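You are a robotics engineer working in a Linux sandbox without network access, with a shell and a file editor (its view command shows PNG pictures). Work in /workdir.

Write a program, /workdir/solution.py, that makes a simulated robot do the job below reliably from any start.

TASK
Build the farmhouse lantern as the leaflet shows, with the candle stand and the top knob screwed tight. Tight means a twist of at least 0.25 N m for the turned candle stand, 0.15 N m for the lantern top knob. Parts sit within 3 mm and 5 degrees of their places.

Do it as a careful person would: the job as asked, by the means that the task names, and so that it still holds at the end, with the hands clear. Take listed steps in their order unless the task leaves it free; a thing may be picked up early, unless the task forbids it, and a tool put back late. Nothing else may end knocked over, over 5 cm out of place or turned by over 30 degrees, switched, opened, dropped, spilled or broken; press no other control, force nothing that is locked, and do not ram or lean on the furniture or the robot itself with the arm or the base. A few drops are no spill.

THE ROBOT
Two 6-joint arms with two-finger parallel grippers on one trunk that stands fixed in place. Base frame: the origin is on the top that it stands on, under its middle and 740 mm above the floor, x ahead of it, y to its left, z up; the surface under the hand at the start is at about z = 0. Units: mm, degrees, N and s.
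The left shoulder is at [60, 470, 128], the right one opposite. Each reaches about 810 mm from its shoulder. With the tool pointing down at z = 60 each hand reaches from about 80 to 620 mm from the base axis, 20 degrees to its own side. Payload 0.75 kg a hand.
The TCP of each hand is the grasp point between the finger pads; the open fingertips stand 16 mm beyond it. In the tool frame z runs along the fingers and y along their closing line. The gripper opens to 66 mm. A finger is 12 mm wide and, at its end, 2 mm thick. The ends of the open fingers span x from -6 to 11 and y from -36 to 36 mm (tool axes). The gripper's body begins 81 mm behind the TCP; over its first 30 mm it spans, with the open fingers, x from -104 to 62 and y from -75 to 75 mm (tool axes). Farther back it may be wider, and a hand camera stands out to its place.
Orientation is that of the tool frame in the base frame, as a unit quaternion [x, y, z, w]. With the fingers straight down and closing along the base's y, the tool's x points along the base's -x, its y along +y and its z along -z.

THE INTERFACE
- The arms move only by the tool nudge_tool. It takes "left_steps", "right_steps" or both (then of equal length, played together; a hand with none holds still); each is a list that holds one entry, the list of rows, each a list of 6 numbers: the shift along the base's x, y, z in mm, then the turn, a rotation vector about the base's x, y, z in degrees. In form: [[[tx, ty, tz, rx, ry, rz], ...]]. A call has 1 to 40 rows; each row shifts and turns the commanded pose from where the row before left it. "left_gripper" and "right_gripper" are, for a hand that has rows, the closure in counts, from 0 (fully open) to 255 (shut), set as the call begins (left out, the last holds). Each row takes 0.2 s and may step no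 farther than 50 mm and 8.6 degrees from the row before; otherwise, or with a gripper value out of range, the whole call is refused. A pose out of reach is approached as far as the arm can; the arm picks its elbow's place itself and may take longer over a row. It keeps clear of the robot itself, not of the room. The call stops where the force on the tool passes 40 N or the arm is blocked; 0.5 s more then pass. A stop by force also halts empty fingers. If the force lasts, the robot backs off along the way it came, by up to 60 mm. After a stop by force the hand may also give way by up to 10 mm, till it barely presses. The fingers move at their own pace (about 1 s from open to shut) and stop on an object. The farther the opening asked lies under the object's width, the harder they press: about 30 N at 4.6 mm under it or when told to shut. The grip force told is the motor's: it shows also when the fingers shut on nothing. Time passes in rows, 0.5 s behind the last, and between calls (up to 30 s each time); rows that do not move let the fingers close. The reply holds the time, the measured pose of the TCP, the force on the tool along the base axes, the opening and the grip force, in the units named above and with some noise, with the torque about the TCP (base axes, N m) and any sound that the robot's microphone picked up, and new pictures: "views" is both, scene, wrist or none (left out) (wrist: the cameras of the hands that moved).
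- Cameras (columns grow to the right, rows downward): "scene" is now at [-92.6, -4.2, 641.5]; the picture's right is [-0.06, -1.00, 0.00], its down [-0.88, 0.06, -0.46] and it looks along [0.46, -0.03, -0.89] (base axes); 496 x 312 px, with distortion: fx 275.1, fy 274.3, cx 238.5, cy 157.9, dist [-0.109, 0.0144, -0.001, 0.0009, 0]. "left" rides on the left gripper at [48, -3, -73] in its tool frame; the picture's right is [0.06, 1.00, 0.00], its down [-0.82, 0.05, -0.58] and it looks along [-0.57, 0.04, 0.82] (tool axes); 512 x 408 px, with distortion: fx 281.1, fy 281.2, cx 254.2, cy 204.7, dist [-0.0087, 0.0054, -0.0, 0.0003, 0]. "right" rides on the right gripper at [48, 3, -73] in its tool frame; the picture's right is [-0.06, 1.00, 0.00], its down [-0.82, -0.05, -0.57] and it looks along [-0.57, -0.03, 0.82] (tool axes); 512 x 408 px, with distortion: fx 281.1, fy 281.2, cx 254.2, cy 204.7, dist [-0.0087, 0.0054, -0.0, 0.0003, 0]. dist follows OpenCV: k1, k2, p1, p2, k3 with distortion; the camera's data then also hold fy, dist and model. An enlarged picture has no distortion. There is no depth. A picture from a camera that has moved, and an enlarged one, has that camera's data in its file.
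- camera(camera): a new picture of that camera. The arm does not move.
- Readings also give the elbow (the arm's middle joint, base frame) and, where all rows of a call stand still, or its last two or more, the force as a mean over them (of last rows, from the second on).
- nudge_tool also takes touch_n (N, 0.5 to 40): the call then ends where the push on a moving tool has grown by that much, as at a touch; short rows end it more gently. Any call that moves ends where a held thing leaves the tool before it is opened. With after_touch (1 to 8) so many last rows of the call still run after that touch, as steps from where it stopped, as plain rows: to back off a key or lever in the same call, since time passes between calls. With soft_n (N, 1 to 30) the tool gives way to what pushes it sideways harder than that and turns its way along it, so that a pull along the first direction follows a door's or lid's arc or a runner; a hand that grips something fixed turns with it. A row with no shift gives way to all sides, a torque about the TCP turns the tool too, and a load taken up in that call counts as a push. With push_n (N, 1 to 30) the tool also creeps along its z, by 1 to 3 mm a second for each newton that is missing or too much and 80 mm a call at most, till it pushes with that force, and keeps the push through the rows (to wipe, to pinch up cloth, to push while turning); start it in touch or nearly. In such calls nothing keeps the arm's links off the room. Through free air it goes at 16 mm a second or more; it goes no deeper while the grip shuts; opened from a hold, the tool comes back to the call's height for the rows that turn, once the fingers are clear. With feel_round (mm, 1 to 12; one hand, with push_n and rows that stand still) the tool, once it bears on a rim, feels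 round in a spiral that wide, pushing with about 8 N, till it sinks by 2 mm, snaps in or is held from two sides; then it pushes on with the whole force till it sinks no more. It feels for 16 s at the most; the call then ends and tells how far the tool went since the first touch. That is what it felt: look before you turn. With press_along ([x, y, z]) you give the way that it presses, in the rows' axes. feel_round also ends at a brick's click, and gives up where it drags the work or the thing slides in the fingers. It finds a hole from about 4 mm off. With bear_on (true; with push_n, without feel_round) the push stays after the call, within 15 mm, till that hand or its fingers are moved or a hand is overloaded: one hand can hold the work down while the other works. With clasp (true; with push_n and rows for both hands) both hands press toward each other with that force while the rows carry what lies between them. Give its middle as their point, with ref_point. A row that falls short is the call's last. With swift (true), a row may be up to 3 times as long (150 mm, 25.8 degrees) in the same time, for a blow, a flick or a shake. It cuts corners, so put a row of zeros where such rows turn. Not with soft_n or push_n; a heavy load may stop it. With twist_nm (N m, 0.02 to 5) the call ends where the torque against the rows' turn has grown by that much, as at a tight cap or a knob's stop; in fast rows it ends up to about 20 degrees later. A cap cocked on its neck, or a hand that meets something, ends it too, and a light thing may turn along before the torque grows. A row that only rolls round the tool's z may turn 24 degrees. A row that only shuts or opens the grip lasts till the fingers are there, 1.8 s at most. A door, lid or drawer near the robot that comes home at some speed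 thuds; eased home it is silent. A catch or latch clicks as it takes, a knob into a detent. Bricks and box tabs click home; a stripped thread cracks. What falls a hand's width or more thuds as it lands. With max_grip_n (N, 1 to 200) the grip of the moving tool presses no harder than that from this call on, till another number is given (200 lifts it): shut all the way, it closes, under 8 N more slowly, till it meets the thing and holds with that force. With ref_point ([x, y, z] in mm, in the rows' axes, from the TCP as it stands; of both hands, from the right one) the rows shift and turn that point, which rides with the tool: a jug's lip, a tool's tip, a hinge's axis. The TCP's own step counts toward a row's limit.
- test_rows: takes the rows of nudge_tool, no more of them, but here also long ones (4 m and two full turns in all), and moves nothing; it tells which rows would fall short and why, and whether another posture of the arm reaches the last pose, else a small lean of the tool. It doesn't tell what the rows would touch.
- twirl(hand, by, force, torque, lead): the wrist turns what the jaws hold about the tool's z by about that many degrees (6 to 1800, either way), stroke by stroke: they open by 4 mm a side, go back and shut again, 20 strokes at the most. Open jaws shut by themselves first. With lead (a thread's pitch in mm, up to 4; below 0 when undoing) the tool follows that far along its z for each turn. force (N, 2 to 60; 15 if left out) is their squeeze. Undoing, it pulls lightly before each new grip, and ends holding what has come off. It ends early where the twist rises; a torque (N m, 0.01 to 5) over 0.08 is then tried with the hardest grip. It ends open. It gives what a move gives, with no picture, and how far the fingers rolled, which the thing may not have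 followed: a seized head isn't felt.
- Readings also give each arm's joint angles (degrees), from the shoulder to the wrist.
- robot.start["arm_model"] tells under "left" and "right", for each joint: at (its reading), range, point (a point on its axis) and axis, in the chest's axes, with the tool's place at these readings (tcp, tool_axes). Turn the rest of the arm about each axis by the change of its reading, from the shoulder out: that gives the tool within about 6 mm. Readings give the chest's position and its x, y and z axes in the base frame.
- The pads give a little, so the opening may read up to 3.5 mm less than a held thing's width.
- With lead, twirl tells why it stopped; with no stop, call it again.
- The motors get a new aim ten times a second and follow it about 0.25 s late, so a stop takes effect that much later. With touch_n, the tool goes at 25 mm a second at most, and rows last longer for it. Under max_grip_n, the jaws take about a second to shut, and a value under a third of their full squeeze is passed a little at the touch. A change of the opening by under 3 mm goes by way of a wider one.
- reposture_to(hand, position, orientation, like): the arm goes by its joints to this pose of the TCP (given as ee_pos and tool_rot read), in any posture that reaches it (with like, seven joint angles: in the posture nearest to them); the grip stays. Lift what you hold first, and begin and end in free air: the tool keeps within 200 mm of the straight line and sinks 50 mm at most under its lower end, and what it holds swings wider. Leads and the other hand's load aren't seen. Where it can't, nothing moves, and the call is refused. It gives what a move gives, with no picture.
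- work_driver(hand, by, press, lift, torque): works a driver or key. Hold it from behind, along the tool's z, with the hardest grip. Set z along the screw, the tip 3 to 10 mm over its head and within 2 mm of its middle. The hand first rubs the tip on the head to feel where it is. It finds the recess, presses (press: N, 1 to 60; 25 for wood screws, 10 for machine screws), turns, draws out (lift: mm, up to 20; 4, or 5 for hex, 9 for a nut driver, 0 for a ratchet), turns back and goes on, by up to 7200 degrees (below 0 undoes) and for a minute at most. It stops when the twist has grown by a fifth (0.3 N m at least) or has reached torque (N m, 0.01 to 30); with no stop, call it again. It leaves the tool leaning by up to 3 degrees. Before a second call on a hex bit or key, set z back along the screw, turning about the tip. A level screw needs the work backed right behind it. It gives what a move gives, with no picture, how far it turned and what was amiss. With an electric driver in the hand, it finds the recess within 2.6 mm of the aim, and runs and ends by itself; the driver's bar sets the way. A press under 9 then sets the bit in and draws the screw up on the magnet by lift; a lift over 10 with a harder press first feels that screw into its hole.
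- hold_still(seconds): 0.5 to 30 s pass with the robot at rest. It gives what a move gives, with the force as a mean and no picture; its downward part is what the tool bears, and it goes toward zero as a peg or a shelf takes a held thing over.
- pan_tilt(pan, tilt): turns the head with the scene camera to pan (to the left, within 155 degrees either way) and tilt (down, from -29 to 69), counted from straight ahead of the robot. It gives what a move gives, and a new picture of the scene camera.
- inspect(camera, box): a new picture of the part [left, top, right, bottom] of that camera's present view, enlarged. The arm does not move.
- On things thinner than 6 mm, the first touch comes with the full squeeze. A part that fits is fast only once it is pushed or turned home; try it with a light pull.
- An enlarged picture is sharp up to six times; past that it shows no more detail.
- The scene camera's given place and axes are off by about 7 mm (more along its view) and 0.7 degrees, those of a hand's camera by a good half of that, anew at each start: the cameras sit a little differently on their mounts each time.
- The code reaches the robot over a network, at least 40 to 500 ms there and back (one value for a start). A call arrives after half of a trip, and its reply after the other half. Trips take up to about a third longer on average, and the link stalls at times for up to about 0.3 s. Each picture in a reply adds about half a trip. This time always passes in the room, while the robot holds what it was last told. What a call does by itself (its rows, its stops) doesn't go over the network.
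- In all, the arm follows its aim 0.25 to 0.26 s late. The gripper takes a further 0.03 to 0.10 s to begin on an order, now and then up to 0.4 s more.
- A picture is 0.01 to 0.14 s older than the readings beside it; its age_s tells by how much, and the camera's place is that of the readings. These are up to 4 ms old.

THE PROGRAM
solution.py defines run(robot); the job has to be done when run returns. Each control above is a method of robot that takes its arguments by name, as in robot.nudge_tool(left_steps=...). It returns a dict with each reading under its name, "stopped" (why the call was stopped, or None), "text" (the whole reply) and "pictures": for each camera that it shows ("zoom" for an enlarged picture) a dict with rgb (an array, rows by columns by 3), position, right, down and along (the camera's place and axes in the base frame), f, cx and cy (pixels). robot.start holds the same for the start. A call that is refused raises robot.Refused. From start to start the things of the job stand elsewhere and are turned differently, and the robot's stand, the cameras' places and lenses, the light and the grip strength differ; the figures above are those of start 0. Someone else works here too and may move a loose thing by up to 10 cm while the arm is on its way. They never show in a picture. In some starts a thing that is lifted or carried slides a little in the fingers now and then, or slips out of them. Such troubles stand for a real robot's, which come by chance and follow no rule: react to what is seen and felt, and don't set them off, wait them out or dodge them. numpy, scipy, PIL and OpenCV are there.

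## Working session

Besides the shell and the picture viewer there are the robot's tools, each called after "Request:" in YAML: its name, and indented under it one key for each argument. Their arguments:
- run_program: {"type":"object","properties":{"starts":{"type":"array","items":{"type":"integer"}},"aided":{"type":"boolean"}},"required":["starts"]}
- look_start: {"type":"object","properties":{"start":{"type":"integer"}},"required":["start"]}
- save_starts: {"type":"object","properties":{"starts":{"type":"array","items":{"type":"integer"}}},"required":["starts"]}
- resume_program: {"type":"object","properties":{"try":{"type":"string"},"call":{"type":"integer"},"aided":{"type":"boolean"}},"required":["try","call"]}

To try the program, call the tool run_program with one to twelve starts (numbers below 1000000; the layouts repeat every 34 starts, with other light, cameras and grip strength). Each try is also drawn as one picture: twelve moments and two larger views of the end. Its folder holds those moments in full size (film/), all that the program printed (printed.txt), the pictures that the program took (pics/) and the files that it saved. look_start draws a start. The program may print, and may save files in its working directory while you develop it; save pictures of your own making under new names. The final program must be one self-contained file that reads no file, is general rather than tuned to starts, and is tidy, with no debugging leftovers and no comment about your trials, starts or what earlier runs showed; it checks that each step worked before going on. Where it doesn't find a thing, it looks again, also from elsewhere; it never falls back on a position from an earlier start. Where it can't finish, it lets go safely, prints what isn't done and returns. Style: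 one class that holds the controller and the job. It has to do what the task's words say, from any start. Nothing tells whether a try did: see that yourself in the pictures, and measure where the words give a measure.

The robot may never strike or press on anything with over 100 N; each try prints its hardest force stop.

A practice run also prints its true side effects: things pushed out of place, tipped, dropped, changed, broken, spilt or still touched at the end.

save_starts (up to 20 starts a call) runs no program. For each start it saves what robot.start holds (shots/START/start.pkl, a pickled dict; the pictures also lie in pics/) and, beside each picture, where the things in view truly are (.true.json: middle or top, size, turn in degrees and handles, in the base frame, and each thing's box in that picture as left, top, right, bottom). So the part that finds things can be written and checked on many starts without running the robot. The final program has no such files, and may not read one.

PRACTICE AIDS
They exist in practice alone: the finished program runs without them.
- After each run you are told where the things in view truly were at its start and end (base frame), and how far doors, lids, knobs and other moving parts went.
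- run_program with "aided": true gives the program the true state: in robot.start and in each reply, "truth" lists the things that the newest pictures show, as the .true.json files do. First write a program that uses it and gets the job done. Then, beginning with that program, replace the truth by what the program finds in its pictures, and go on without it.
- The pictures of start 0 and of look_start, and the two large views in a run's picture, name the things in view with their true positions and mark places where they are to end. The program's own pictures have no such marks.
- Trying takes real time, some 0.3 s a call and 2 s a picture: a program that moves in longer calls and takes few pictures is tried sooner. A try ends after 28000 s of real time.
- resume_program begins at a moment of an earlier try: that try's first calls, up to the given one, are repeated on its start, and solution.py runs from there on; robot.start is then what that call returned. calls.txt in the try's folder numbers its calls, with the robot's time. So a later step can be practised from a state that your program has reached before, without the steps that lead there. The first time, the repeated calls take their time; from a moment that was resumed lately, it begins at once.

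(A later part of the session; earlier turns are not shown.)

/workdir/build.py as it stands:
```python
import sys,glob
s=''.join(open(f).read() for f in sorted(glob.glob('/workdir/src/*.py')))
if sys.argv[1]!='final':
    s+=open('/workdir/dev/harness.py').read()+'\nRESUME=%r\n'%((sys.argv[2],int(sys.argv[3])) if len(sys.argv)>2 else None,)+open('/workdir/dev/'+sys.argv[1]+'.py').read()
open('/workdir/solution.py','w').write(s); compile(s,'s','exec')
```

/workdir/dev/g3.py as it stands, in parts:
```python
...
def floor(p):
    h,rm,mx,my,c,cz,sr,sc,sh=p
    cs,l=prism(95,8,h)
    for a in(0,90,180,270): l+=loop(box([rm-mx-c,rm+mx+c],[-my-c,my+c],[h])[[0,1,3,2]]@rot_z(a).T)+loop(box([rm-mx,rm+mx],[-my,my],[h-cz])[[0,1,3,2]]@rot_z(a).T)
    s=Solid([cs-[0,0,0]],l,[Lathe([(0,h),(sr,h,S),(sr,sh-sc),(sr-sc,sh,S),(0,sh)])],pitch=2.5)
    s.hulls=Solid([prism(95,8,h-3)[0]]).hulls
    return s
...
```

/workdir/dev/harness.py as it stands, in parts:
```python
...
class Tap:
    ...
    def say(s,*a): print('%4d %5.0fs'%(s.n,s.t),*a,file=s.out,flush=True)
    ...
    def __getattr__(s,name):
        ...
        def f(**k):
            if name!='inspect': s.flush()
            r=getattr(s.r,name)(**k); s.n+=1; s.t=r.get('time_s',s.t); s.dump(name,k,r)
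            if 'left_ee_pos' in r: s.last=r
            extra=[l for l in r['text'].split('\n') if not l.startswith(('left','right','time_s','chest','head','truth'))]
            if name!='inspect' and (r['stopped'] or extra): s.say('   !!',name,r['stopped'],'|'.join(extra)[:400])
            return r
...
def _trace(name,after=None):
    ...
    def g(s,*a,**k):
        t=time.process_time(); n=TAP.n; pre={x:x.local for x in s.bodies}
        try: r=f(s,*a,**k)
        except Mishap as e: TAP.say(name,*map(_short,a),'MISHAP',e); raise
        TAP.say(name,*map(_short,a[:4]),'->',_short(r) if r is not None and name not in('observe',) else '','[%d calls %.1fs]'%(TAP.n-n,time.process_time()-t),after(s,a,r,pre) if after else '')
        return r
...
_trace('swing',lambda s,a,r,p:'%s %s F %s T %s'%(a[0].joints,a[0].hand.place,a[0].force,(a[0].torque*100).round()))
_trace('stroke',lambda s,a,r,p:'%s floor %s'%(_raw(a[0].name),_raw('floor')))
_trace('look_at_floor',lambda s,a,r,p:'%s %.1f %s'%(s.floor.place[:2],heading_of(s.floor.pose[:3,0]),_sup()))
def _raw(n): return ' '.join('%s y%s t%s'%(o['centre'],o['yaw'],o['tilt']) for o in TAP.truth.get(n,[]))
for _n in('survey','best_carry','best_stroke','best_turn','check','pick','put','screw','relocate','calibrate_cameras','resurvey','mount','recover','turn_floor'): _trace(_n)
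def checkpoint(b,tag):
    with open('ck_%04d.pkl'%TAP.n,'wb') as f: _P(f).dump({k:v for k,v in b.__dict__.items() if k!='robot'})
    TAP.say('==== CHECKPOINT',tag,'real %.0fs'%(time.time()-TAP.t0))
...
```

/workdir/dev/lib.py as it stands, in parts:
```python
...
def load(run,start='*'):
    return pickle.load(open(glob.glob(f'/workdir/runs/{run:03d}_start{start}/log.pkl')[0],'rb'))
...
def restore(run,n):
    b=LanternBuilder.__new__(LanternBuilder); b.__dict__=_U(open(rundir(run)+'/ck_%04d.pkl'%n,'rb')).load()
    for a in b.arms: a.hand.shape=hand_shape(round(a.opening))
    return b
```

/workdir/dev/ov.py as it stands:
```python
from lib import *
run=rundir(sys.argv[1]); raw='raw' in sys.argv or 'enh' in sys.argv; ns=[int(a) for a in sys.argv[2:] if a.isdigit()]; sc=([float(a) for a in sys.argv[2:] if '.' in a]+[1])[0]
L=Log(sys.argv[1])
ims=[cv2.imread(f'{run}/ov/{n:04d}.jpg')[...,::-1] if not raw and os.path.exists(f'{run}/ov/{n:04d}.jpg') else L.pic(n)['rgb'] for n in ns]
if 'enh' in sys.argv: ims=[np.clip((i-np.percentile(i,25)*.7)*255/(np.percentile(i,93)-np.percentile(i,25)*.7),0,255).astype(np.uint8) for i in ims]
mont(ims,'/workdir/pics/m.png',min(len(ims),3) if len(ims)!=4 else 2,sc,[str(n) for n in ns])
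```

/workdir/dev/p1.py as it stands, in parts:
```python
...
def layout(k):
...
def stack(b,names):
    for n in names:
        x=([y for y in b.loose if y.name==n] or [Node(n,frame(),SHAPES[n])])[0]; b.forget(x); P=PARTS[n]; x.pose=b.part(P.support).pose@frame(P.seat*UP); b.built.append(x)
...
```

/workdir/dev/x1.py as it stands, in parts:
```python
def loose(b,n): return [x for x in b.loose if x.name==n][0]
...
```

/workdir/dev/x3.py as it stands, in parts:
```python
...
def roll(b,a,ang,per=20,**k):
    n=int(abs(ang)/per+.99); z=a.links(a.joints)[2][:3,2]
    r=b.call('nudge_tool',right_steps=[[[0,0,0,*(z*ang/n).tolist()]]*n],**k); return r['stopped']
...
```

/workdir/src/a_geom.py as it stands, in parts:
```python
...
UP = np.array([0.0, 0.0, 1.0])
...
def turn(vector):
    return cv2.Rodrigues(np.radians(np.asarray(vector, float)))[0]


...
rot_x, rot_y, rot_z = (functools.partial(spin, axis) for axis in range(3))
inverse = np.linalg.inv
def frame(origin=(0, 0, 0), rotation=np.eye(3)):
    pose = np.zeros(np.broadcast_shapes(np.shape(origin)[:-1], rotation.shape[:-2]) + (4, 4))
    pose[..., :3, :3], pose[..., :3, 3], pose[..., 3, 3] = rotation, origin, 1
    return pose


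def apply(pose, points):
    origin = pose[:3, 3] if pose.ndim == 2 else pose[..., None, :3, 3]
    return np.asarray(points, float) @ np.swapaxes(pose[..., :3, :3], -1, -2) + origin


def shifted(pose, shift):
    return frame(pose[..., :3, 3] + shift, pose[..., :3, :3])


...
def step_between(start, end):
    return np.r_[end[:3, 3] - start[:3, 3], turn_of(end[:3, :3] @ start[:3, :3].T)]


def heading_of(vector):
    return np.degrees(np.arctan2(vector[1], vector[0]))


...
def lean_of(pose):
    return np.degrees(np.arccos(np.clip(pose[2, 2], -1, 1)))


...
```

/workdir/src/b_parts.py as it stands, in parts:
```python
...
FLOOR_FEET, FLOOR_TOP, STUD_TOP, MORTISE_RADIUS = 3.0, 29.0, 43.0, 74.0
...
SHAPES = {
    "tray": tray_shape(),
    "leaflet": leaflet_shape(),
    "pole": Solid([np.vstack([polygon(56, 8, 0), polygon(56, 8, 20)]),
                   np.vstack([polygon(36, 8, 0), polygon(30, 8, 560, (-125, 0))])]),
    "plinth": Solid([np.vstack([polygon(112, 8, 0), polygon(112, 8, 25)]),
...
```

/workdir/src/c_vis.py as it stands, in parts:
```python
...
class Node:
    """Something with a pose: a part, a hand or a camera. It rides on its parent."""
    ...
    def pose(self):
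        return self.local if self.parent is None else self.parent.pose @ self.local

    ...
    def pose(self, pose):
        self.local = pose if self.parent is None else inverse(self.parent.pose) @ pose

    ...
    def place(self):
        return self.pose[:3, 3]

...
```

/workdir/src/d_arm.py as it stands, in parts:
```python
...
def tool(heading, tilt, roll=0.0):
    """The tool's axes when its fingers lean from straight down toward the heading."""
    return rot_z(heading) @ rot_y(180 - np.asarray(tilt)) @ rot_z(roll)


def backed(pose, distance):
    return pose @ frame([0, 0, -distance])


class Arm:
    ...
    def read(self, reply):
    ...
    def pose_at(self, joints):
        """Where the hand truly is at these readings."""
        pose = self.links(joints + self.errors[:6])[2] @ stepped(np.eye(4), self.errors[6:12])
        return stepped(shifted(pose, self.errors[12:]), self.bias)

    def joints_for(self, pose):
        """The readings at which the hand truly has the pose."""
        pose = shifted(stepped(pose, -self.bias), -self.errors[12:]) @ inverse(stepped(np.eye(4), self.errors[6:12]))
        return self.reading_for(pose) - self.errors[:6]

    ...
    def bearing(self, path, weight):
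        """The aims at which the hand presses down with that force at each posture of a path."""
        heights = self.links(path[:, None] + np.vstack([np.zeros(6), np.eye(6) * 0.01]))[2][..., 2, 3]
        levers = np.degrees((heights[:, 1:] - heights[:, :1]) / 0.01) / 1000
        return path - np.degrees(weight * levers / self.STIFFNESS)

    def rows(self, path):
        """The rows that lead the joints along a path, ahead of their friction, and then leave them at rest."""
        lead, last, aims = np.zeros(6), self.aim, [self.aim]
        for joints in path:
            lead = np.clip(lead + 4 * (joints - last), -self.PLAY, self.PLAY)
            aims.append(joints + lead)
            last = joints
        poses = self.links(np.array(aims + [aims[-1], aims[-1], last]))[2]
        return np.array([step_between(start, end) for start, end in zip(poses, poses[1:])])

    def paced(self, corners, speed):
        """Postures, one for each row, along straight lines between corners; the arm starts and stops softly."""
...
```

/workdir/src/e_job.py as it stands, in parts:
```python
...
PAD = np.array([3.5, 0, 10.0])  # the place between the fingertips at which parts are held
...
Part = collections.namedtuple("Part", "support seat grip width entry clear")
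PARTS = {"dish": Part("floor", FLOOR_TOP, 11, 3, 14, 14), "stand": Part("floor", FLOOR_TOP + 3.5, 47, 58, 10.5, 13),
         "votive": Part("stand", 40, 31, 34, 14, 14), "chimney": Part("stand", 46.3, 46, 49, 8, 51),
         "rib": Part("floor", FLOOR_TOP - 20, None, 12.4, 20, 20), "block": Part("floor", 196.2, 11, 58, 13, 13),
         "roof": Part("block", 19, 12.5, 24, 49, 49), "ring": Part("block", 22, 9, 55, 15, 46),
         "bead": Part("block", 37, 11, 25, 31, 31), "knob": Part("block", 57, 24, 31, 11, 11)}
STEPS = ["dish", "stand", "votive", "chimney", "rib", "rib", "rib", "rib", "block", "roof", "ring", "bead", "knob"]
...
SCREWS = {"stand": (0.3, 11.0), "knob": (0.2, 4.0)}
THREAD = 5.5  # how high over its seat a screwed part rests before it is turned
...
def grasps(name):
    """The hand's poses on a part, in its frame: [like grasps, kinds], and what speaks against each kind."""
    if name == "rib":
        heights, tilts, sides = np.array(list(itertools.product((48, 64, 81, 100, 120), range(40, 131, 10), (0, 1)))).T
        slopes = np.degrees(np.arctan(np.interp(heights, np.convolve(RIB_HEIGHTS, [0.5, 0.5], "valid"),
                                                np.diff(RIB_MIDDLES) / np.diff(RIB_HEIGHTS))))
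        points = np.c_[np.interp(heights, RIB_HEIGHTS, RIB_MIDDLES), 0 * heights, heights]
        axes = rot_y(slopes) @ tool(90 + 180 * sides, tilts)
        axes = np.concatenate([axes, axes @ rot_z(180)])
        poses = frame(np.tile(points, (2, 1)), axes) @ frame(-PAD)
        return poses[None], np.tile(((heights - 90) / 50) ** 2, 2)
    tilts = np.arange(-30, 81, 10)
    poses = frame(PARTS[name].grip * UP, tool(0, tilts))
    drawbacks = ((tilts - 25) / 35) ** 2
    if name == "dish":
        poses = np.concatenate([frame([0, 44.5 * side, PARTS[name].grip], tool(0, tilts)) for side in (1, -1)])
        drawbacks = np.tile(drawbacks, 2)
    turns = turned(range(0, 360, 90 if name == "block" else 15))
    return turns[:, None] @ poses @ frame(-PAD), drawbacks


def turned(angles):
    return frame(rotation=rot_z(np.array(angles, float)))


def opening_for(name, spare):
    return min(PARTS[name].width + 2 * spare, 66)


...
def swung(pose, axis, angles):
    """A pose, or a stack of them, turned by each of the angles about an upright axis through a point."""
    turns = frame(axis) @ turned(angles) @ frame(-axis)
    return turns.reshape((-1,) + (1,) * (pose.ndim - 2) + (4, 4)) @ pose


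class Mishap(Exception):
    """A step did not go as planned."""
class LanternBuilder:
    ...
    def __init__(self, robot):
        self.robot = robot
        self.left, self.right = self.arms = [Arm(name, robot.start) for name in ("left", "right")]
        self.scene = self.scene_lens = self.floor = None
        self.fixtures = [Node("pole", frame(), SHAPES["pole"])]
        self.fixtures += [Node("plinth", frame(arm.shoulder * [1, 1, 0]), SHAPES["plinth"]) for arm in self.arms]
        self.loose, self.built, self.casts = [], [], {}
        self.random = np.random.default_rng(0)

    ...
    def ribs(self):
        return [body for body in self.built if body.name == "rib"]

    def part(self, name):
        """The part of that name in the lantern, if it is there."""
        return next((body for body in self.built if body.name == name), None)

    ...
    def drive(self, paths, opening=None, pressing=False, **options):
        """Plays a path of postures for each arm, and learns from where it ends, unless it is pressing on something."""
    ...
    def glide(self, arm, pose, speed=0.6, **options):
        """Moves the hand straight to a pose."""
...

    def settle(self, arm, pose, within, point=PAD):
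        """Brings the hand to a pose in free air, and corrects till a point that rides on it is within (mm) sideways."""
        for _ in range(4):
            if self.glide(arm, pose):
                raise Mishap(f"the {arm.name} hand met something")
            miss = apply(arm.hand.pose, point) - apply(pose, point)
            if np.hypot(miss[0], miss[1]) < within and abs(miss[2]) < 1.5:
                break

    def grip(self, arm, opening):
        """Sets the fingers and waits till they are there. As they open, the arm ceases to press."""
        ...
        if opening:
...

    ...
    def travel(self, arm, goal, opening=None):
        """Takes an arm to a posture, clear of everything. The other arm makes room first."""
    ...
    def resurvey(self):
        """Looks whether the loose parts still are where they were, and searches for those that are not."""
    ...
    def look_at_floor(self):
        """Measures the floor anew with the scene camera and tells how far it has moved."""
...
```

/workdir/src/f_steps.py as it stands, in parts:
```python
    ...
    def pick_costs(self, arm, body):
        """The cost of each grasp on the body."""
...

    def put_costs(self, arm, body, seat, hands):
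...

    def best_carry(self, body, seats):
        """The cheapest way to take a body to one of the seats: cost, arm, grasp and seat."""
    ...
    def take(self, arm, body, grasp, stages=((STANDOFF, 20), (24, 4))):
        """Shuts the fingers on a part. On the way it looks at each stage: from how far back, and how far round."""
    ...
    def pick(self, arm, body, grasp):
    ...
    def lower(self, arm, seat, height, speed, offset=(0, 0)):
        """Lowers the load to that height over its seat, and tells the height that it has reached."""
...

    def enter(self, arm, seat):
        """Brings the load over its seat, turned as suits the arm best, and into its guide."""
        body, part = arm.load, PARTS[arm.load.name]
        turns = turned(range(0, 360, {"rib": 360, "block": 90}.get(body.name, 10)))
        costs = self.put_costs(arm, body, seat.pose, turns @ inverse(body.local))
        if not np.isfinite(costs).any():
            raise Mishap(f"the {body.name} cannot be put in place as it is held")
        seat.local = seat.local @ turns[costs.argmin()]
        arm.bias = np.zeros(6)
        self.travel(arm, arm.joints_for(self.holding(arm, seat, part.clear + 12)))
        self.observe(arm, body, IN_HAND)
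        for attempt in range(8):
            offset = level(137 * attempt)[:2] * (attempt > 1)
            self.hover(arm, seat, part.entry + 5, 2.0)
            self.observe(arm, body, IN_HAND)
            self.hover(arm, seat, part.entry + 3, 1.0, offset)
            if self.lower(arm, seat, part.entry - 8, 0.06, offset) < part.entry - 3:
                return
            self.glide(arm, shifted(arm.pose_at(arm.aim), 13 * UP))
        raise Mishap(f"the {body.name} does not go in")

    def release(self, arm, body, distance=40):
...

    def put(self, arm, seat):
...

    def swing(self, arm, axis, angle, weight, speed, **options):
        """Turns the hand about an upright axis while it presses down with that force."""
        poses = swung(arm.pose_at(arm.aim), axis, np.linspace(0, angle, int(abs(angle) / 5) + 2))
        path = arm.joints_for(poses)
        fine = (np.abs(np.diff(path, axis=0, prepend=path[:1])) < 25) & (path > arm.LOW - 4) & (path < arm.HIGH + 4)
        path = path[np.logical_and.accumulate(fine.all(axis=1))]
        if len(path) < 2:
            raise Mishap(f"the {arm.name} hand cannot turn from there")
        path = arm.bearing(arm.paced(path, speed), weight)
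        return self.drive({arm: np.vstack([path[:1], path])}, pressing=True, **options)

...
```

View /workdir/pics/m.png

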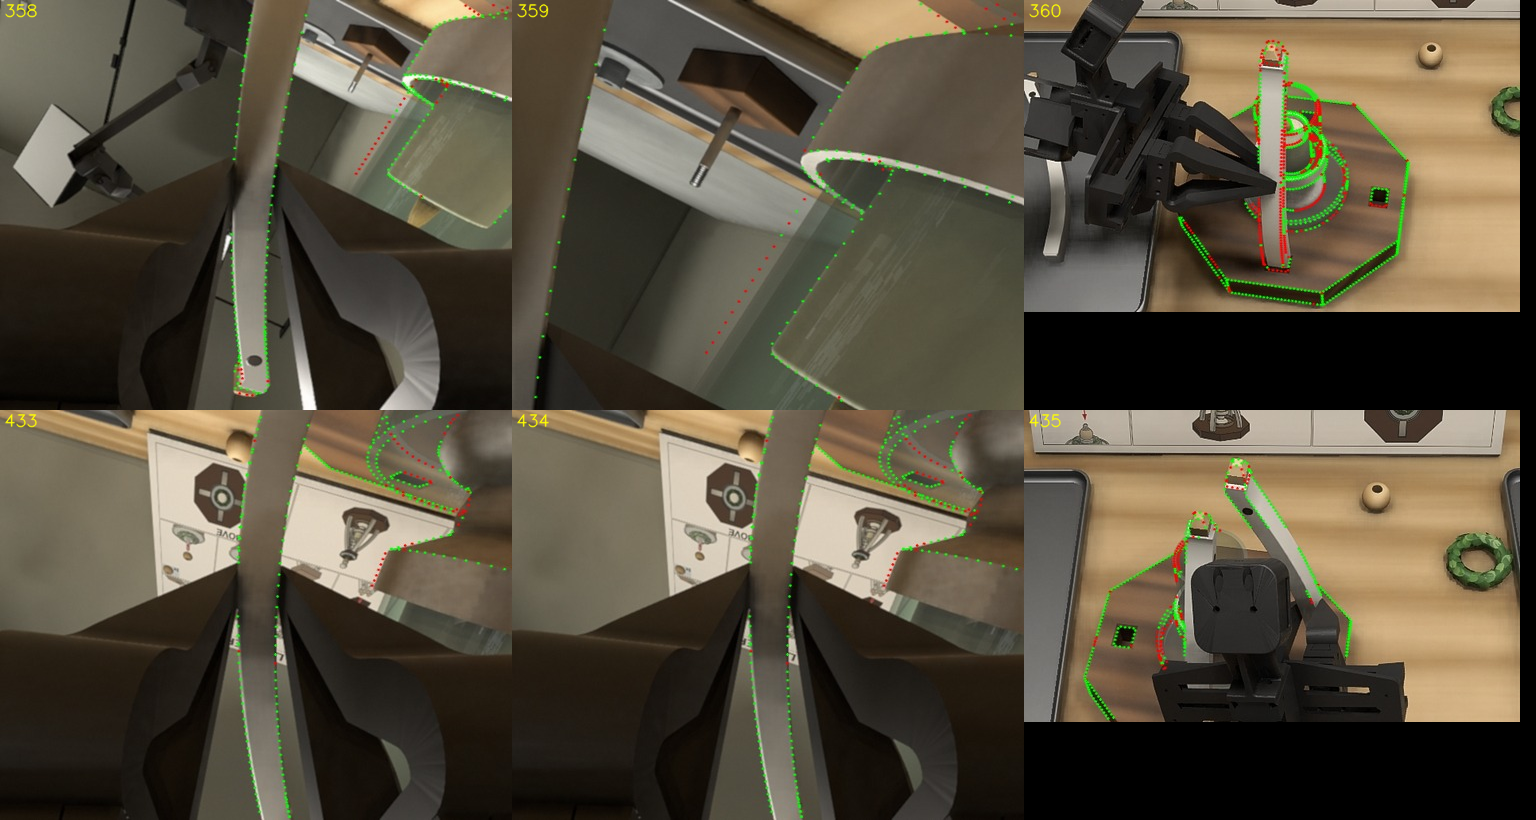

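```bash
cd /workdir
python3 - <<'EOF'
p='src/e_job.py'; s=open(p).read()
s=s.replace('itertools.product((48, 64, 81, 100, 120), range(40, 131, 10), (0, 1))','itertools.product((42, 50, 60, 72, 90, 110), range(40, 131, 10), (0, 1))')
s=s.replace('np.tile(((heights - 90) / 50) ** 2, 2)','np.tile(((heights - 42) / 25) ** 2, 2)')
s=s.replace('"rib": Part("floor", FLOOR_TOP - 20, None, 12.4, 20, 20), "block": Part("floor", 196.2,','"rib": Part("floor", FLOOR_TOP - 23, None, 12.4, 23, 23), "block": Part("floor", 193.3,')
s=s.replace('Part("stand", 46.3, 46, 49, 8, 51)','Part("stand", 47.3, 46, 49, 7, 50)')
open(p,'w').write(s)
EOF
cd dev; cat > p2.py <<'EOF'
from p1 import *
H,dr=grasps('rib'); tab=np.array(list(itertools.product((42, 50, 60, 72, 90, 110), range(40, 131, 10), (0, 1)))); tab=np.vstack([tab,tab])
for k in map(int,sys.argv[1:]):
    b=layout(k); stack(b,STEPS[:4]); ribs=sorted([x for x in b.loose if x.name=='rib'],key=lambda r:r.place[1])
    pk=np.max([b.pick_costs(b.left,r)[0] for r in (ribs[0],ribs[-1])],axis=0); ok=np.flatnonzero(np.isfinite(pk)); out=[]; keep=list(b.built); best=(99,)
    for az in range(0,360,15):
        b.floor.pose=frame(b.floor.place,rot_z(az)); M=b.floor.pose@turned([0,90,180,270])@frame([74,0,6])
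        b.built=keep+[Node('rib',M[j],SHAPES['rib']) for j in (1,2,3)]
        c=pk[ok]+dr[ok]+1.5*b.put_costs(b.left,ribs[0],M[0],H[:,ok])[0]; i=ok[c.argmin()]
        if np.isfinite(c.min()): out.append('%d:%.0f'%(az,c.min())); best=min(best,(round(c.min(),1),az,*map(int,tab[i]),int(i>=120),round(pk[i],1)))
    print(k,b.floor.place[:2],'rib',ribs[0].place[:2],ribs[-1].place[1].round(),[float(x) for x in best],' '.join(out),flush=True)
EOF
(python3 p2.py 0 1 2 3 4 5 6 7 8 > /tmp/a.txt &  python3 p2.py 9 10 11 12 13 14 15 16 > /tmp/b.txt; wait); cat /tmp/a.txt /tmp/b.txt
```

```text
0 [384.   6.] rib [216.65 286.77] 428.0 [1.1, 135.0, 50.0, 80.0, 0.0, 0.0, 0.2] 120:6 135:1 150:2 165:3 180:5 195:7 240:5 255:3 270:2
1 [392. -12.] rib [278.  196.5] 338.0 [1.3, 135.0, 60.0, 80.0, 0.0, 0.0, 0.2] 135:1 150:2 165:3 180:4 195:7 225:9 240:5 255:3 270:3
2 [287. 127.] rib [278.  296.5] 438.0 [2.1, 300.0, 50.0, 80.0, 0.0, 0.0, 0.2] 105:5 120:3 135:3 150:3 165:4 180:6 195:9 240:7 255:5 270:4 285:3 300:2 315:5
3 [180. -90.] rib [278.  146.5] 288.0 [1.3, 120.0, 50.0, 80.0, 0.0, 0.0, 0.2] 105:2 120:1 135:2 150:3 165:6 180:9
4 [303.  66.] rib [269.  261.5] 402.0 [1.0, 120.0, 50.0, 70.0, 0.0, 0.0, 0.0] 105:4 120:1 135:1 150:2 165:3 180:4 195:7 210:24 225:7 240:4 255:3 270:2 285:1 300:3
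5 [333.  87.] rib [216.9  309.32] 451.0 [1.1, 135.0, 50.0, 70.0, 0.0, 0.0, 0.0] 120:1 135:1 150:1 165:2 180:4 195:6 240:5 255:3 270:2 285:1 300:2
6 [311.   9.] rib [278.  196.5] 338.0 [0.8, 120.0, 50.0, 70.0, 0.0, 0.0, 0.0] 105:7 120:1 135:1 150:1 165:2 180:4 195:8 210:24 225:6 240:3 255:2 270:1 285:3
7 [368. 125.] rib [278.  296.5] 438.0 [1.9, 300.0, 50.0, 80.0, 0.0, 0.0, 0.2] 120:4 135:3 150:3 165:3 180:5 195:7 210:10 225:23 240:8 255:5 270:4 285:3 300:2 315:6
8 [404.  39.] rib [229.63 216.31] 356.0 [0.7, 135.0, 50.0, 70.0, 0.0, 0.0, 0.0] 135:1 150:1 165:2 180:3 195:5 210:9 225:13 240:5 255:3 270:1 285:2
9 [263.  11.] rib [228.  196.5] 338.0 [1.6, 120.0, 60.0, 80.0, 0.0, 0.0, 0.2] 105:4 120:2 135:3 150:3 165:5 180:7 195:17 210:15 225:7 240:5 270:7 285:5
10 [334.  93.] rib [278.  296.5] 438.0 [1.1, 135.0, 50.0, 70.0, 0.0, 0.0, 0.0] 120:1 135:1 150:1 165:2 180:4 195:6 240:5 255:3 270:2 285:1 300:2
11 [379.  90.] rib [272.  308.5] 450.0 [1.6, 135.0, 60.0, 80.0, 0.0, 0.0, 0.2] 120:4 135:2 150:2 165:3 180:4 195:7 210:11 240:7 255:5 270:3 285:2 300:4
12 [393. -23.] rib [278.06 174.03] 315.0 [0.6, 135.0, 42.0, 70.0, 0.0, 0.0, 0.0] 135:1 150:1 165:1 180:3 195:5 225:7 240:4 255:2 270:2
13 [389.  54.] rib [278.  296.5] 438.0 [0.8, 135.0, 50.0, 70.0, 0.0, 0.0, 0.0] 120:5 135:1 150:1 165:2 180:3 195:5 240:5 255:3 270:2 285:1
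14 [344. 146.] rib [263.  295.5] 436.0 [2.8, 135.0, 72.0, 80.0, 0.0, 0.0, 0.2] 120:4 135:3 150:3 165:4 180:5 195:7 210:11 225:23 240:8 255:5 270:4 285:3 300:4 315:4
15 [372.  -6.] rib [278.  196.5] 338.0 [1.4, 135.0, 60.0, 80.0, 0.0, 0.0, 0.2] 120:5 135:1 150:2 165:3 180:5 195:7 225:8 240:5 255:3 270:2 285:12
16 [233.  89.] rib [229.51 243.76] 385.0 [2.7, 120.0, 72.0, 80.0, 0.0, 0.0, 0.2] 90:7 105:3 120:3 135:3 150:4 165:5 180:7 195:17 210:23 225:8 240:5 255:4 300:4
```

```bash
cd /workdir && python3 - <<'EOF'
p='src/d_arm.py'; s=open(p).read()
s=s.replace("            aims.append(joints + lead)\n","            aims.append(joints + lead * (len(aims) > 1))\n")
open(p,'w').write(s)
p='src/e_job.py'; s=open(p).read()
s=s.replace("            if np.hypot(miss[0], miss[1]) < within and abs(miss[2]) < 1.5:","            if np.linalg.norm(miss * [1, 1, 0.5]) < within:")
s=s.replace("within (mm) sideways.","within (mm).")
s=s.replace("self.scene = self.scene_lens = self.floor = None","self.scene = self.scene_lens = self.floor = self.berth = None")
open(p,'w').write(s)
p='src/f_steps.py'; s=open(p).read()
s=s[:s.index("    def swing(")]+'''    def swing(self, arm, axis, angle, weight, speed, shift=np.zeros(3), **options):
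        """Turns the hand clockwise about an upright axis that rides on it, while it presses down with that force."""
        shares, start = np.linspace(0, 1, int(angle / 5) + 2), arm.pose_at(arm.aim)
        path = arm.joints_for(shifted(swung(start, apply(start, axis), -angle * shares), shares[:, None] * shift))
        fine = (np.abs(np.diff(path, axis=0, prepend=path[:1])) < 25) & (path > arm.LOW - 4) & (path < arm.HIGH + 4)
        path = path[np.logical_and.accumulate(fine.all(axis=1))]
        if len(path) < 2:
            raise Mishap(f"the {arm.name} hand cannot turn from there")
        path = arm.paced(path, speed)
        return self.drive({arm: np.vstack([path[:1], arm.bearing(path, weight)])}, pressing=True, **options)

    def best_stroke(self, body, wanted):
        """The arm and the grasp that can turn a screwed part farthest toward the wanted angle, and how far that is."""
        hands = frame(PARTS[body.name].grip * UP, tool(0, np.arange(0, 81, 10))) @ frame(-PAD * UP)
        hands = turned(range(0, -360, -10))[:, None] @ hands
        poses, opening = body.pose @ hands, opening_for(body.name, 9)
        best = (-np.inf, None, None, 0)
        for arm in self.arms:
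            starts, costs = (self.costs(arm, [poses, backed(poses, 30)], opening, close=self.built, without=ignored)
                             for ignored in ([body], self.built))
            joints = arm.joints_for(poses)
            smooth = np.abs(np.roll(joints, -1, axis=0) - joints).max(axis=2) < 22
            for first, kind in np.argwhere(starts < 3.5):
                run = np.roll(costs[:, kind], -first)
                count = np.argmin(np.r_[(run[1:] < 3.5) & np.roll(smooth[:, kind], -first)[:-1], False])
                angle = min(10 * count, wanted)
                worth = angle - 10 * (run[:int(angle / 10) + 1].mean() + starts[first, kind]) - 5 * kind
                if count > 3 and worth > best[0]:
                    best = (worth, arm, hands[first, kind], angle)
        if best[1] is None:
            raise Mishap(f"no hand can turn the {body.name}")
        return best[1:]

    def take_to_turn(self, body, wanted):
        """Takes hold of a screwed part. Returns the arm, the part's axis in the hand, and how far the hand can turn."""
        arm, grasp, angle = self.best_stroke(body, wanted)
        seated = body.local
        try:
            self.take(arm, body, grasp, [(30, 5)])
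            return arm, apply(inverse(arm.hand.pose), body.place) * [1, 0, 1], angle
        finally:
            body.local = seated

    def stroke(self, body):
        """Turns a screwed part on by one stroke, and tells how far the lantern's floor has turned along."""
        twist, weight = SCREWS[body.name]
        arm, axis, angle = self.take_to_turn(body, 360)
        before = self.floor.pose
        if self.swing(arm, axis, angle - 12, weight, 1.3, twist_nm=twist):
            self.swing(arm, axis, 15, weight, 0.25)
        self.release(arm, body, 30)
        self.look_at_floor()
        return abs(step_between(before, self.floor.pose)[5])

    def screw(self, body):
        self.berth = self.floor.place
        for _ in range(40):
            if self.stroke(body) > 6:
                body.local = frame(PARTS[body.name].seat * UP)
                return
        raise Mishap(f"the {body.name} does not come tight")

    def turn_floor(self, wanted):
        """Turns the lantern clockwise by its candle stand, which that keeps tight."""
        stand = self.part("stand")
        arm, axis, angle = self.take_to_turn(stand, wanted)
        before, shift = arm.hand.pose, np.clip(self.berth - self.floor.place, -15, 15)
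        self.swing(arm, axis, angle, 1.0, 0.7, shift)
        self.floor.pose = frame(apply(arm.hand.pose, axis) * [1, 1, 0],
                                rot_z(step_between(before, arm.hand.pose)[5]) @ self.floor.pose[:3, :3])
        self.release(arm, stand, 45)
        self.look_at_floor()

    def best_turn(self, rib):
        """How far the lantern should be turned clockwise for the rib to go in with ease."""
        own, seats, costs = self.floor.pose, self.seats("rib"), {}
        for angle in range(0, 360, 15):
            if min(costs.values(), default=np.inf) > 2.5 + angle / 90:
                self.floor.pose = swung(own, own[:3, 3], [-angle])[0]
                costs[angle] = self.best_carry(rib, seats)[0] + 2 * (angle > 0) + angle / 90
        self.floor.pose = own
        return min(costs, key=costs.get)
'''
s=s.replace("self.lower(arm, seat, part.entry - 8, 0.06, offset) < part.entry - 3:","self.lower(arm, seat, part.entry - depth, 0.06, offset) < part.entry + 1 - depth / 2:")
s=s.replace("shifted(arm.pose_at(arm.aim), 13 * UP)","shifted(arm.pose_at(arm.aim), (depth + 5) * UP)")
s=s.replace("        body, part = arm.load, PARTS[arm.load.name]\n        turns","        body, part = arm.load, PARTS[arm.load.name]\n        depth = min(part.entry - THREAD * (body.name in SCREWS) + 3, 12)\n        turns")
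open(p,'w').write(s)
p='dev/harness.py'; s=open(p).read()
s=s.replace("_trace('stroke',","_trace('turn_floor',lambda s,a,r,p:'%s floor %s'%(_raw('stand'),_raw('floor')))\n_trace('stroke',").replace(",'turn_floor'): _trace","): _trace")
s=s.replace("""        TAP.say(name,*map(_short,a[:4])""","""        if name=='best_carry' and sys._getframe(1).f_code.co_name=='best_turn': return r
        TAP.say(name,*map(_short,a[:4])""")
s=s.replace("r['stopped'],'|'.join(extra)[:400])","'|'.join(extra).replace('; the commanded pose is now the measured one','')[:300])")
open(p,'w').write(s)
EOF
cat > dev/x4.py <<'EOF'
def carry(b,name):
    for _ in range(3):
      try:
        d=min([x for x in b.loose if x.name==name],key=lambda x:x.place[1]); b.look_at_floor()
        while name=='rib' and (w:=b.best_turn(d)): b.turn_floor(w)
        c,arm,g,seat=b.best_carry(d,b.seats(name)); b.pick(arm,d,g); b.put(arm,seat); return d
      except Mishap as e:
        if 'slipped' not in str(e): raise
        b.grip(arm,66); b.glide(arm,shifted(arm.hand.pose,60*UP)); b.travel(arm,arm.home); b.resurvey()
def main(b):
    b.berth=b.floor.place; b.part('chimney').local=frame(47.3*UP)
    for i in range(4): carry(b,'rib'); checkpoint(b,'rib')
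    TAP.say(_raw('rib'))
    for n in('block','roof','ring','bead','knob'):
        d=carry(b,n); checkpoint(b,n)
    b.screw(d); checkpoint(b,'done')
EOF
cat > dev/tr.sh <<'EOF'
#!/bin/bash
# tr.sh RUN pattern [from to] : filtered trace
f=$(ls -d /workdir/runs/$(printf %03d $((10#${1%%_*})))_start${2:-*} | head -1)/trace.txt
awk -v a=${4:-0} -v b=${5:-99999} '{ if ($2 ~ /s$/ && $1+0>0) n=$1+0; if (n>=a && n<=b) print }' $f | grep -E "$3" | sed -E 's/\[[0-9]+ calls [0-9.]+s\]//; s/ +/ /g; s/\(3,0.70,3,2,5,2\)//; s/\(1,1,2,2,2,2\)//' | cut -c1-${W:-210}
EOF
chmod +x dev/tr.sh; python3 build.py x4 016_start9 342; cd dev; cat > t8.py <<'EOF'
from lib import *
import time
b=restore('016_9',342)
for i in range(4):
    d=min([x for x in b.loose if x.name=='rib'],key=lambda x:x.place[1]); t=time.time()
    while (w:=b.best_turn(d)):
        arm,g,ang=b.best_stroke(b.part('stand'),w); print(w,arm.name,180-lean_of(g),ang,time.time()-t); b.floor.pose=swung(b.floor.pose,b.floor.place,[-ang])[0]
    c,arm,g,seat=b.best_carry(d,b.seats('rib')); print(c,arm.name,180-lean_of(g),apply(g,PAD),heading_of(seat.pose[:3,0]),time.time()-t)
    b.loose.remove(d); d.parent,d.local=seat.parent,seat.local; b.built.append(d)
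for n in STEPS[8:]:
    d=[x for x in b.loose if x.name==n][0]
    c,arm,g,seat=b.best_carry(d,b.seats(n)); print(n,c,arm and (arm.name,180-lean_of(g)))
    b.loose.remove(d); d.parent,d.local=seat.parent,seat.local; b.built.append(d)
arm,g,ang=b.best_stroke(d,360); print(arm.name,180-lean_of(g),ang)
EOF
python3 t8.py
```

```text
4.4397841392295625 left 60.29423492740497 [-1.26  0.   42.  ] -98.29958548582451 5.763965845108032
45 left 50.0 45 7.0833306312561035
2.5728245931105613 left 80.37918454696042 [-7.9  0.  72. ] 126.70041009845967 7.7058258056640625
30 right 50.0 30 6.882343530654907
3.2080215531648637 left 70.18565510498017 [-1.26  0.   42.  ] -83.29958990154033 8.394490718841553
90 left 60.000000000000014 70 5.804379940032959
15 right 50.0 15 9.111660718917847
1.8633812224804056 left 80.17865251336637 [-2.71  0.   50.  ] -78.29958548582448 9.671850204467773
block 0.9665510927544159 ('right', np.float64(40.0))
roof 2.811869825788103 ('right', np.float64(40.0))
ring 3.593589234445033 ('right', np.float64(30.0))
bead 0.2628883918578558 ('right', np.float64(40.0))
knob 1.6219167117957276 ('left', np.float64(20.0))
left 40.0 140
```

Request:
resume_program:
  try: "016_start9"
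  call: 342
  aided: true

```text
start 9: the program ran to its end; ended at 930 s after 143 calls; force stops 0; side effects: lantern rib2 is still touched; picture: runs/017_start9/film.png
truly, at the start (base frame, mm): lantern floor middle [263.0, 11.0, 22.0], turned -166.0 degrees; small glass dish middle [408.0, -270.0, 12.0], turned 0.0 degrees; flameless votive middle [599.0, -274.0, 29.0], turned -176.0 degrees; glass chimney middle [278.0, -155.0, 31.0], turned 86.0 degrees; lantern rib middle [320.0, 366.0, 13.0], turned -90.0 degrees; lantern rib middle [328.0, 319.0, 13.0], turned -90.0 degrees; lantern rib middle [320.0, 272.0, 13.0], turned -90.0 degrees; lantern rib middle [328.0, 225.0, 13.0], turned -90.0 degrees; lantern crown block middle [298.0, -284.0, 38.0], turned 146.0 degrees; tin lantern roof middle [219.0, -424.0, 13.0], turned -120.0 degrees; boxwood ring middle [380.0, -170.0, 7.0], turned -55.0 degrees; large spacer bead middle [445.0, -89.0, 10.0], turned 24.0 degrees; turned candle stand middle [204.0, -308.0, 31.0], turned -136.0 degrees; lantern top knob middle [222.0, 498.0, 20.0], turned 40.0 degrees; lantern parts tray middle [320.0, -335.0, 7.0], turned -90.0 degrees; lantern rib tray middle [320.0, 295.0, 7.0], turned -90.0 degrees
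truly, at the end (base frame, mm): lantern floor middle [291.0, 44.0, 22.0], turned 38.0 degrees; small glass dish middle [291.0, 43.0, 37.0], turned -110.0 degrees; flameless votive middle [292.0, 44.0, 101.0], turned 130.0 degrees; glass chimney middle [292.0, 43.0, 111.0], turned 77.0 degrees; lantern rib middle [320.0, 366.0, 13.0], turned -90.0 degrees; lantern rib middle [328.0, 319.0, 13.0], turned -90.0 degrees; lantern rib middle [261.0, 79.0, 133.0], turned 123.0 degrees; lantern rib middle [256.0, 16.0, 106.0], turned -142.0 degrees; lantern crown block middle [298.0, -284.0, 38.0], turned 146.0 degrees; tin lantern roof middle [219.0, -424.0, 13.0], turned -121.0 degrees; boxwood ring middle [380.0, -170.0, 7.0], turned -55.0 degrees; large spacer bead middle [445.0, -89.0, 10.0], turned 24.0 degrees; turned candle stand middle [291.0, 44.0, 60.0], turned 44.0 degrees; lantern top knob middle [222.0, 498.0, 20.0], turned 40.0 degrees; lantern rib tray middle [320.0, 295.0, 7.0], turned -90.0 degrees; lantern leaflet middle [596.0, 5.0, 133.0], turned -91.0 degrees
EXC Mishap('the rib does not go in')
```

```bash
cd /workdir; dev/tr.sh 17 9 'lower|check|CHECK|MISHAP|turn_floor|swing|stroke s|stroke k|!!|Error|END'
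```

```text
 363 742s lower left rib 11 0.06 -> 19.64 xy [ 0.8 -2.1] F [-2.7 3.9 8.6] rel [ -7. -48.1 126.1] true [ -6. -48. 126.] tilt 1.7/1 yaw -97.0
 374 756s lower left rib 11 0.06 -> 19.81 xy [ 0.7 -0.8] F [-2.3 6. 4.9] rel [ -6.8 -47. 126. ] true [ -6. -47. 126.] tilt 0.6/1 yaw -97.0
 385 770s lower left rib 11 0.06 -> 11.60 xy [ 0.6 -2.2] F [0.8 1. 1.3] rel [ -7.3 -45.9 117.6] true [ -7. -45. 118.] tilt 1.1/1 yaw -97.0
 387 773s lower left rib -3.00 0.15 -> -2.26 xy [ 0.6 -2. ] F [-1.7 0.2 2. ] rel [ -8.8 -46.5 104. ] true [ -8. -45. 106.] tilt 0.4/1 yaw -98.0
 392 776s check left rib rib -> [0.4 0.1 0.9] 
 392 776s ==== CHECKPOINT rib real 81s
 393 776s best_stroke stand 45 -> (left,[ 1.3 7.5 53.4],45) 
 398 804s swing left [35.6 0. 40.3] 45 1.00 -> [-42.3 37.9 74.1 -49.4 89. 118.8] [292. 50.5 86.4] F [ 5.1 -2.4 0.7] T [ 0. -7. 14.]
 401 807s turn_floor 45 -> [291.0, 44.0, 60.0] y44.0 t0 floor [291.0, 44.0, 22.0] y38.0 t0
 421 843s lower left rib 11 0.06 -> 19.87 xy [-0.1 -1.9] F [-0.2 2.5 11.2] rel [-26.6 35.2 125.4] true [-27. 34. 128.] tilt 1.3/4 yaw 125.0
 430 855s lower left rib 11 0.06 -> 18.73 xy [-0.1 -2.4] F [-0.3 1.3 7. ] rel [-28.1 36.1 124.7] true [-27. 35. 128.] tilt 1.4/3 yaw 125.0
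 440 868s lower left rib 11 0.06 -> 20.66 xy [-1.4 -1.4] F [-2.8 2.3 4.9] rel [-27.3 35.5 126.8] true [-27. 36. 126.] tilt 1.1/2 yaw 126.0
 448 879s lower left rib 11 0.06 -> 22.96 xy [ 0.1 -0.8] F [-1.5 3. 11.5] rel [-26.4 35.3 128.4] true [-27. 35. 128.] tilt 1.4/4 yaw 125.0
 456 890s lower left rib 11 0.06 -> 24.66 xy [-2.1 2.1] F [ 1.9 0.4 10.8] rel [-28.9 33.3 130.8] true [-29. 35. 129.] tilt 0.3/3 yaw 125.0
 465 902s lower left rib 11 0.06 -> 22.04 xy [-1.1 -2.8] F [2.1 1.7 9.9] rel [-23.7 37.1 127.8] true [-25. 38. 125.] tilt 0.6/3 yaw 126.0
 475 915s lower left rib 11 0.06 -> 24.33 xy [-1.3 0.8] F [-1.1 1.9 10.9] rel [-26.5 34. 130. ] true [-28. 34. 128.] tilt 1.0/3 yaw 125.0
 484 927s lower left rib 11 0.06 -> 23.82 xy [-0.7 -0.6] F [-2.3 2.9 11.3] rel [-24.1 36. 129.3] true [-29. 35. 128.] tilt 1.7/4 yaw 123.0
 485 930s put left rib MISHAP the rib does not go in
 for i in range(4): carry(b,'rib'); checkpoint(b,'rib')
 485 930s END real 244s cpu 39s
```

```bash
cd /workdir && W=330 dev/tr.sh 17 9 '.' 401 430 | grep -v travel; python3 dev/ov.py 017_9 407 411 416 417 418 429
```

```text
 401 807s look_at_floor -> 0.72 [284.1 46.9] -51.5 s:flo 0.80/406
 401 807s turn_floor 45 -> [291.0, 44.0, 60.0] y44.0 t0 floor [291.0, 44.0, 22.0] y38.0 t0
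 401 807s best_turn rib -> 0 
 401 807s best_carry rib (rib,rib,rib) -> (2.58,left,[-9.3 -9.2 77. ],rib) 
 403 815s sight_part left rib 20 () -> . moved [-2.6 -0.3 0.5 0.3 -0. 0.1] l:rib 0.93/168 like 0.57
 404 818s settle left [291.9 257.7 45.3] 2.50 -> [ 0.2 0.6 0.8 0. -0.2 0.1]
 405 818s sight_part left rib 4 (.) -> . moved [ 2.3 0.6 1.1 -0.4 -0.5 0.4] l:rib 0.90/165 like 0.51
 406 820s settle left [290.2 257.2 22.7] 1.50 -> [-0.5 -0.4 -0.3 0.1 0. -0.3]
 407 822s grip left 0 -> (12.0, 31.8)
 409 824s sight_load left -> . moved [ 0. -0.6 0.5 1.2 0.2 -1.8] l:rib 0.89/132 w 12.0
 409 824s pick left rib [-9.3 -9.2 77. ] -> 
 412 834s sight_load left -> . moved [-0. 0.3 0.1 -4.8 2.1 -0.7] l:rib 0.94/135 w 11.9
 414 834s observe left rib  -> bias [ 1.9 0.4 -1.1 0. 0.4 -0.7] body [ 0.8 0.3 0.4 -4.8 1.6 -0.7]
 l:flo 0.72/25 l:dis 0.93/28 l:sta 0.95/66 l:rib 0.87/71 l:rib 0.94/133 l:flo 0.76/25 l:dis 0.89/28 l:sta 0.94/66 l:rib 0.85/71 l:rib 0.96/106 s:flo 0.91/264 s:dis 0.58/143 s:sta 0.81/182 s:vot 0.79/121 s:chi 0.50/169 s:rib 0.90/196 s:rib 0.89/205
 rel [-25. 35.7 136.6] true [-25. 35. 136.] tilt 2.2/2 yaw 128.0
 415 837s settle left [253. 103.4 111.1] 2.00 [75.2 9. 20. ] -> [ 0. -0.7 -0.7 0.2 0.2 -0. ]
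 416 837s sight_load left -> . moved [-0.1 0.3 -0.4 -1.3 1. -0.1] l:rib 0.93/135 w 11.9
 418 837s observe left rib  -> bias [ 2.4 0.2 -1. 0.1 0.4 -0.6] body [ 1.5 0.2 -0.8 -0.9 0.3 0.1]
 l:flo 0.73/22 l:dis 0.84/31 l:sta 0.96/55 l:rib 0.83/69 l:rib 0.96/135 l:flo 0.77/22 l:dis 0.87/31 l:sta 0.93/56 l:rib 0.87/69 l:rib 0.98/115 s:flo 0.90/269 s:dis 0.55/143 s:sta 0.78/181 s:vot 0.83/121 s:chi 0.60/167 s:rib 0.91/196 s:rib 0.87/204
 rel [-27.3 35.8 132.1] true [-28. 35. 133.] tilt 0.5/2 yaw 125.0
 419 840s settle left [252.9 102.7 110.4] 1.00 [76.8 9.4 18.5] -> [-0.1 -0.4 0.2 -0.2 0. 0.1]
 421 843s sight_load left -> . moved [ 1.6 -0.1 0.1 -0.2 1.9 -1. ] l:rib 0.92/120 w 11.9
 421 843s lower left rib 11 0.06 -> 19.87 xy [-0.1 -1.9] F [-0.2 2.5 11.2] rel [-26.6 35.2 125.4] true [-27. 34. 128.] tilt 1.3/4 yaw 125.0
 423 847s settle left [253.2 102.6 113.7] 2.00 [78.7 8.1 16.3] -> [-0.3 -0.4 -0.3 0.4 -0.1 0.1]
 424 847s sight_load left -> . moved [-0.3 0. 0.3 -0.2 0. 0.1] l:rib 0.92/125 w 11.9
 426 847s observe left rib  -> bias [ 2.2 0.3 -1.3 -0.1 0.2 -0.9] body [-0.2 0.1 0.1 0.7 -1.7 0.1]
 l:dis 0.94/18 l:sta 0.98/43 l:rib 0.86/66 l:rib 0.91/117 l:dis 0.94/18 l:sta 1.00/43 l:rib 0.85/66 l:rib 0.96/97 s:flo 0.94/270 s:dis 0.54/143 s:sta 0.79/181 s:vot 0.83/121 s:chi 0.53/169 s:rib 0.93/196 s:rib 0.84/209
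 rel [-28.6 36.2 133.4] true [-29. 35. 136.] tilt 1.4/4 yaw 124.0
 428 852s settle left [253.2 102.5 111.8] 1.00 [78.3 8.2 18.7] -> [-0.9 -0. -0. 0. -0.4 -0.1]
 430 855s sight_load left -> . moved [ 1. -0.1 -0.2 -0.7 2. 0.1] l:rib 0.94/126 w 11.9
 430 855s lower left rib 11 0.06 -> 18.73 xy [-0.1 -2.4] F [-0.3 1.3 7. ] rel [-28.1 36.1 124.7] true [-27. 35. 128.] tilt 1.4/3 yaw 125.0Traceback (most recent call last):
  File "/workdir/dev/ov.py", line 4, in <module>
    ims=[cv2.imread(f'{run}/ov/{n:04d}.jpg')[...,::-1] if not raw and os.path.exists(f'{run}/ov/{n:04d}.jpg') else L.pic(n)['rgb'] for n in ns]
                                                                                                                   ~~~~~^^^
  File "/workdir/dev/lib.py", line 69, in pic
    def pic(s,n): return list(s.reply(n)['pictures'].values())[0]
                         ~~~~~~~~~~~~~~~~~~~~~~~~~~~~~~~~~~~~~^^^
IndexError: list index out of range
```

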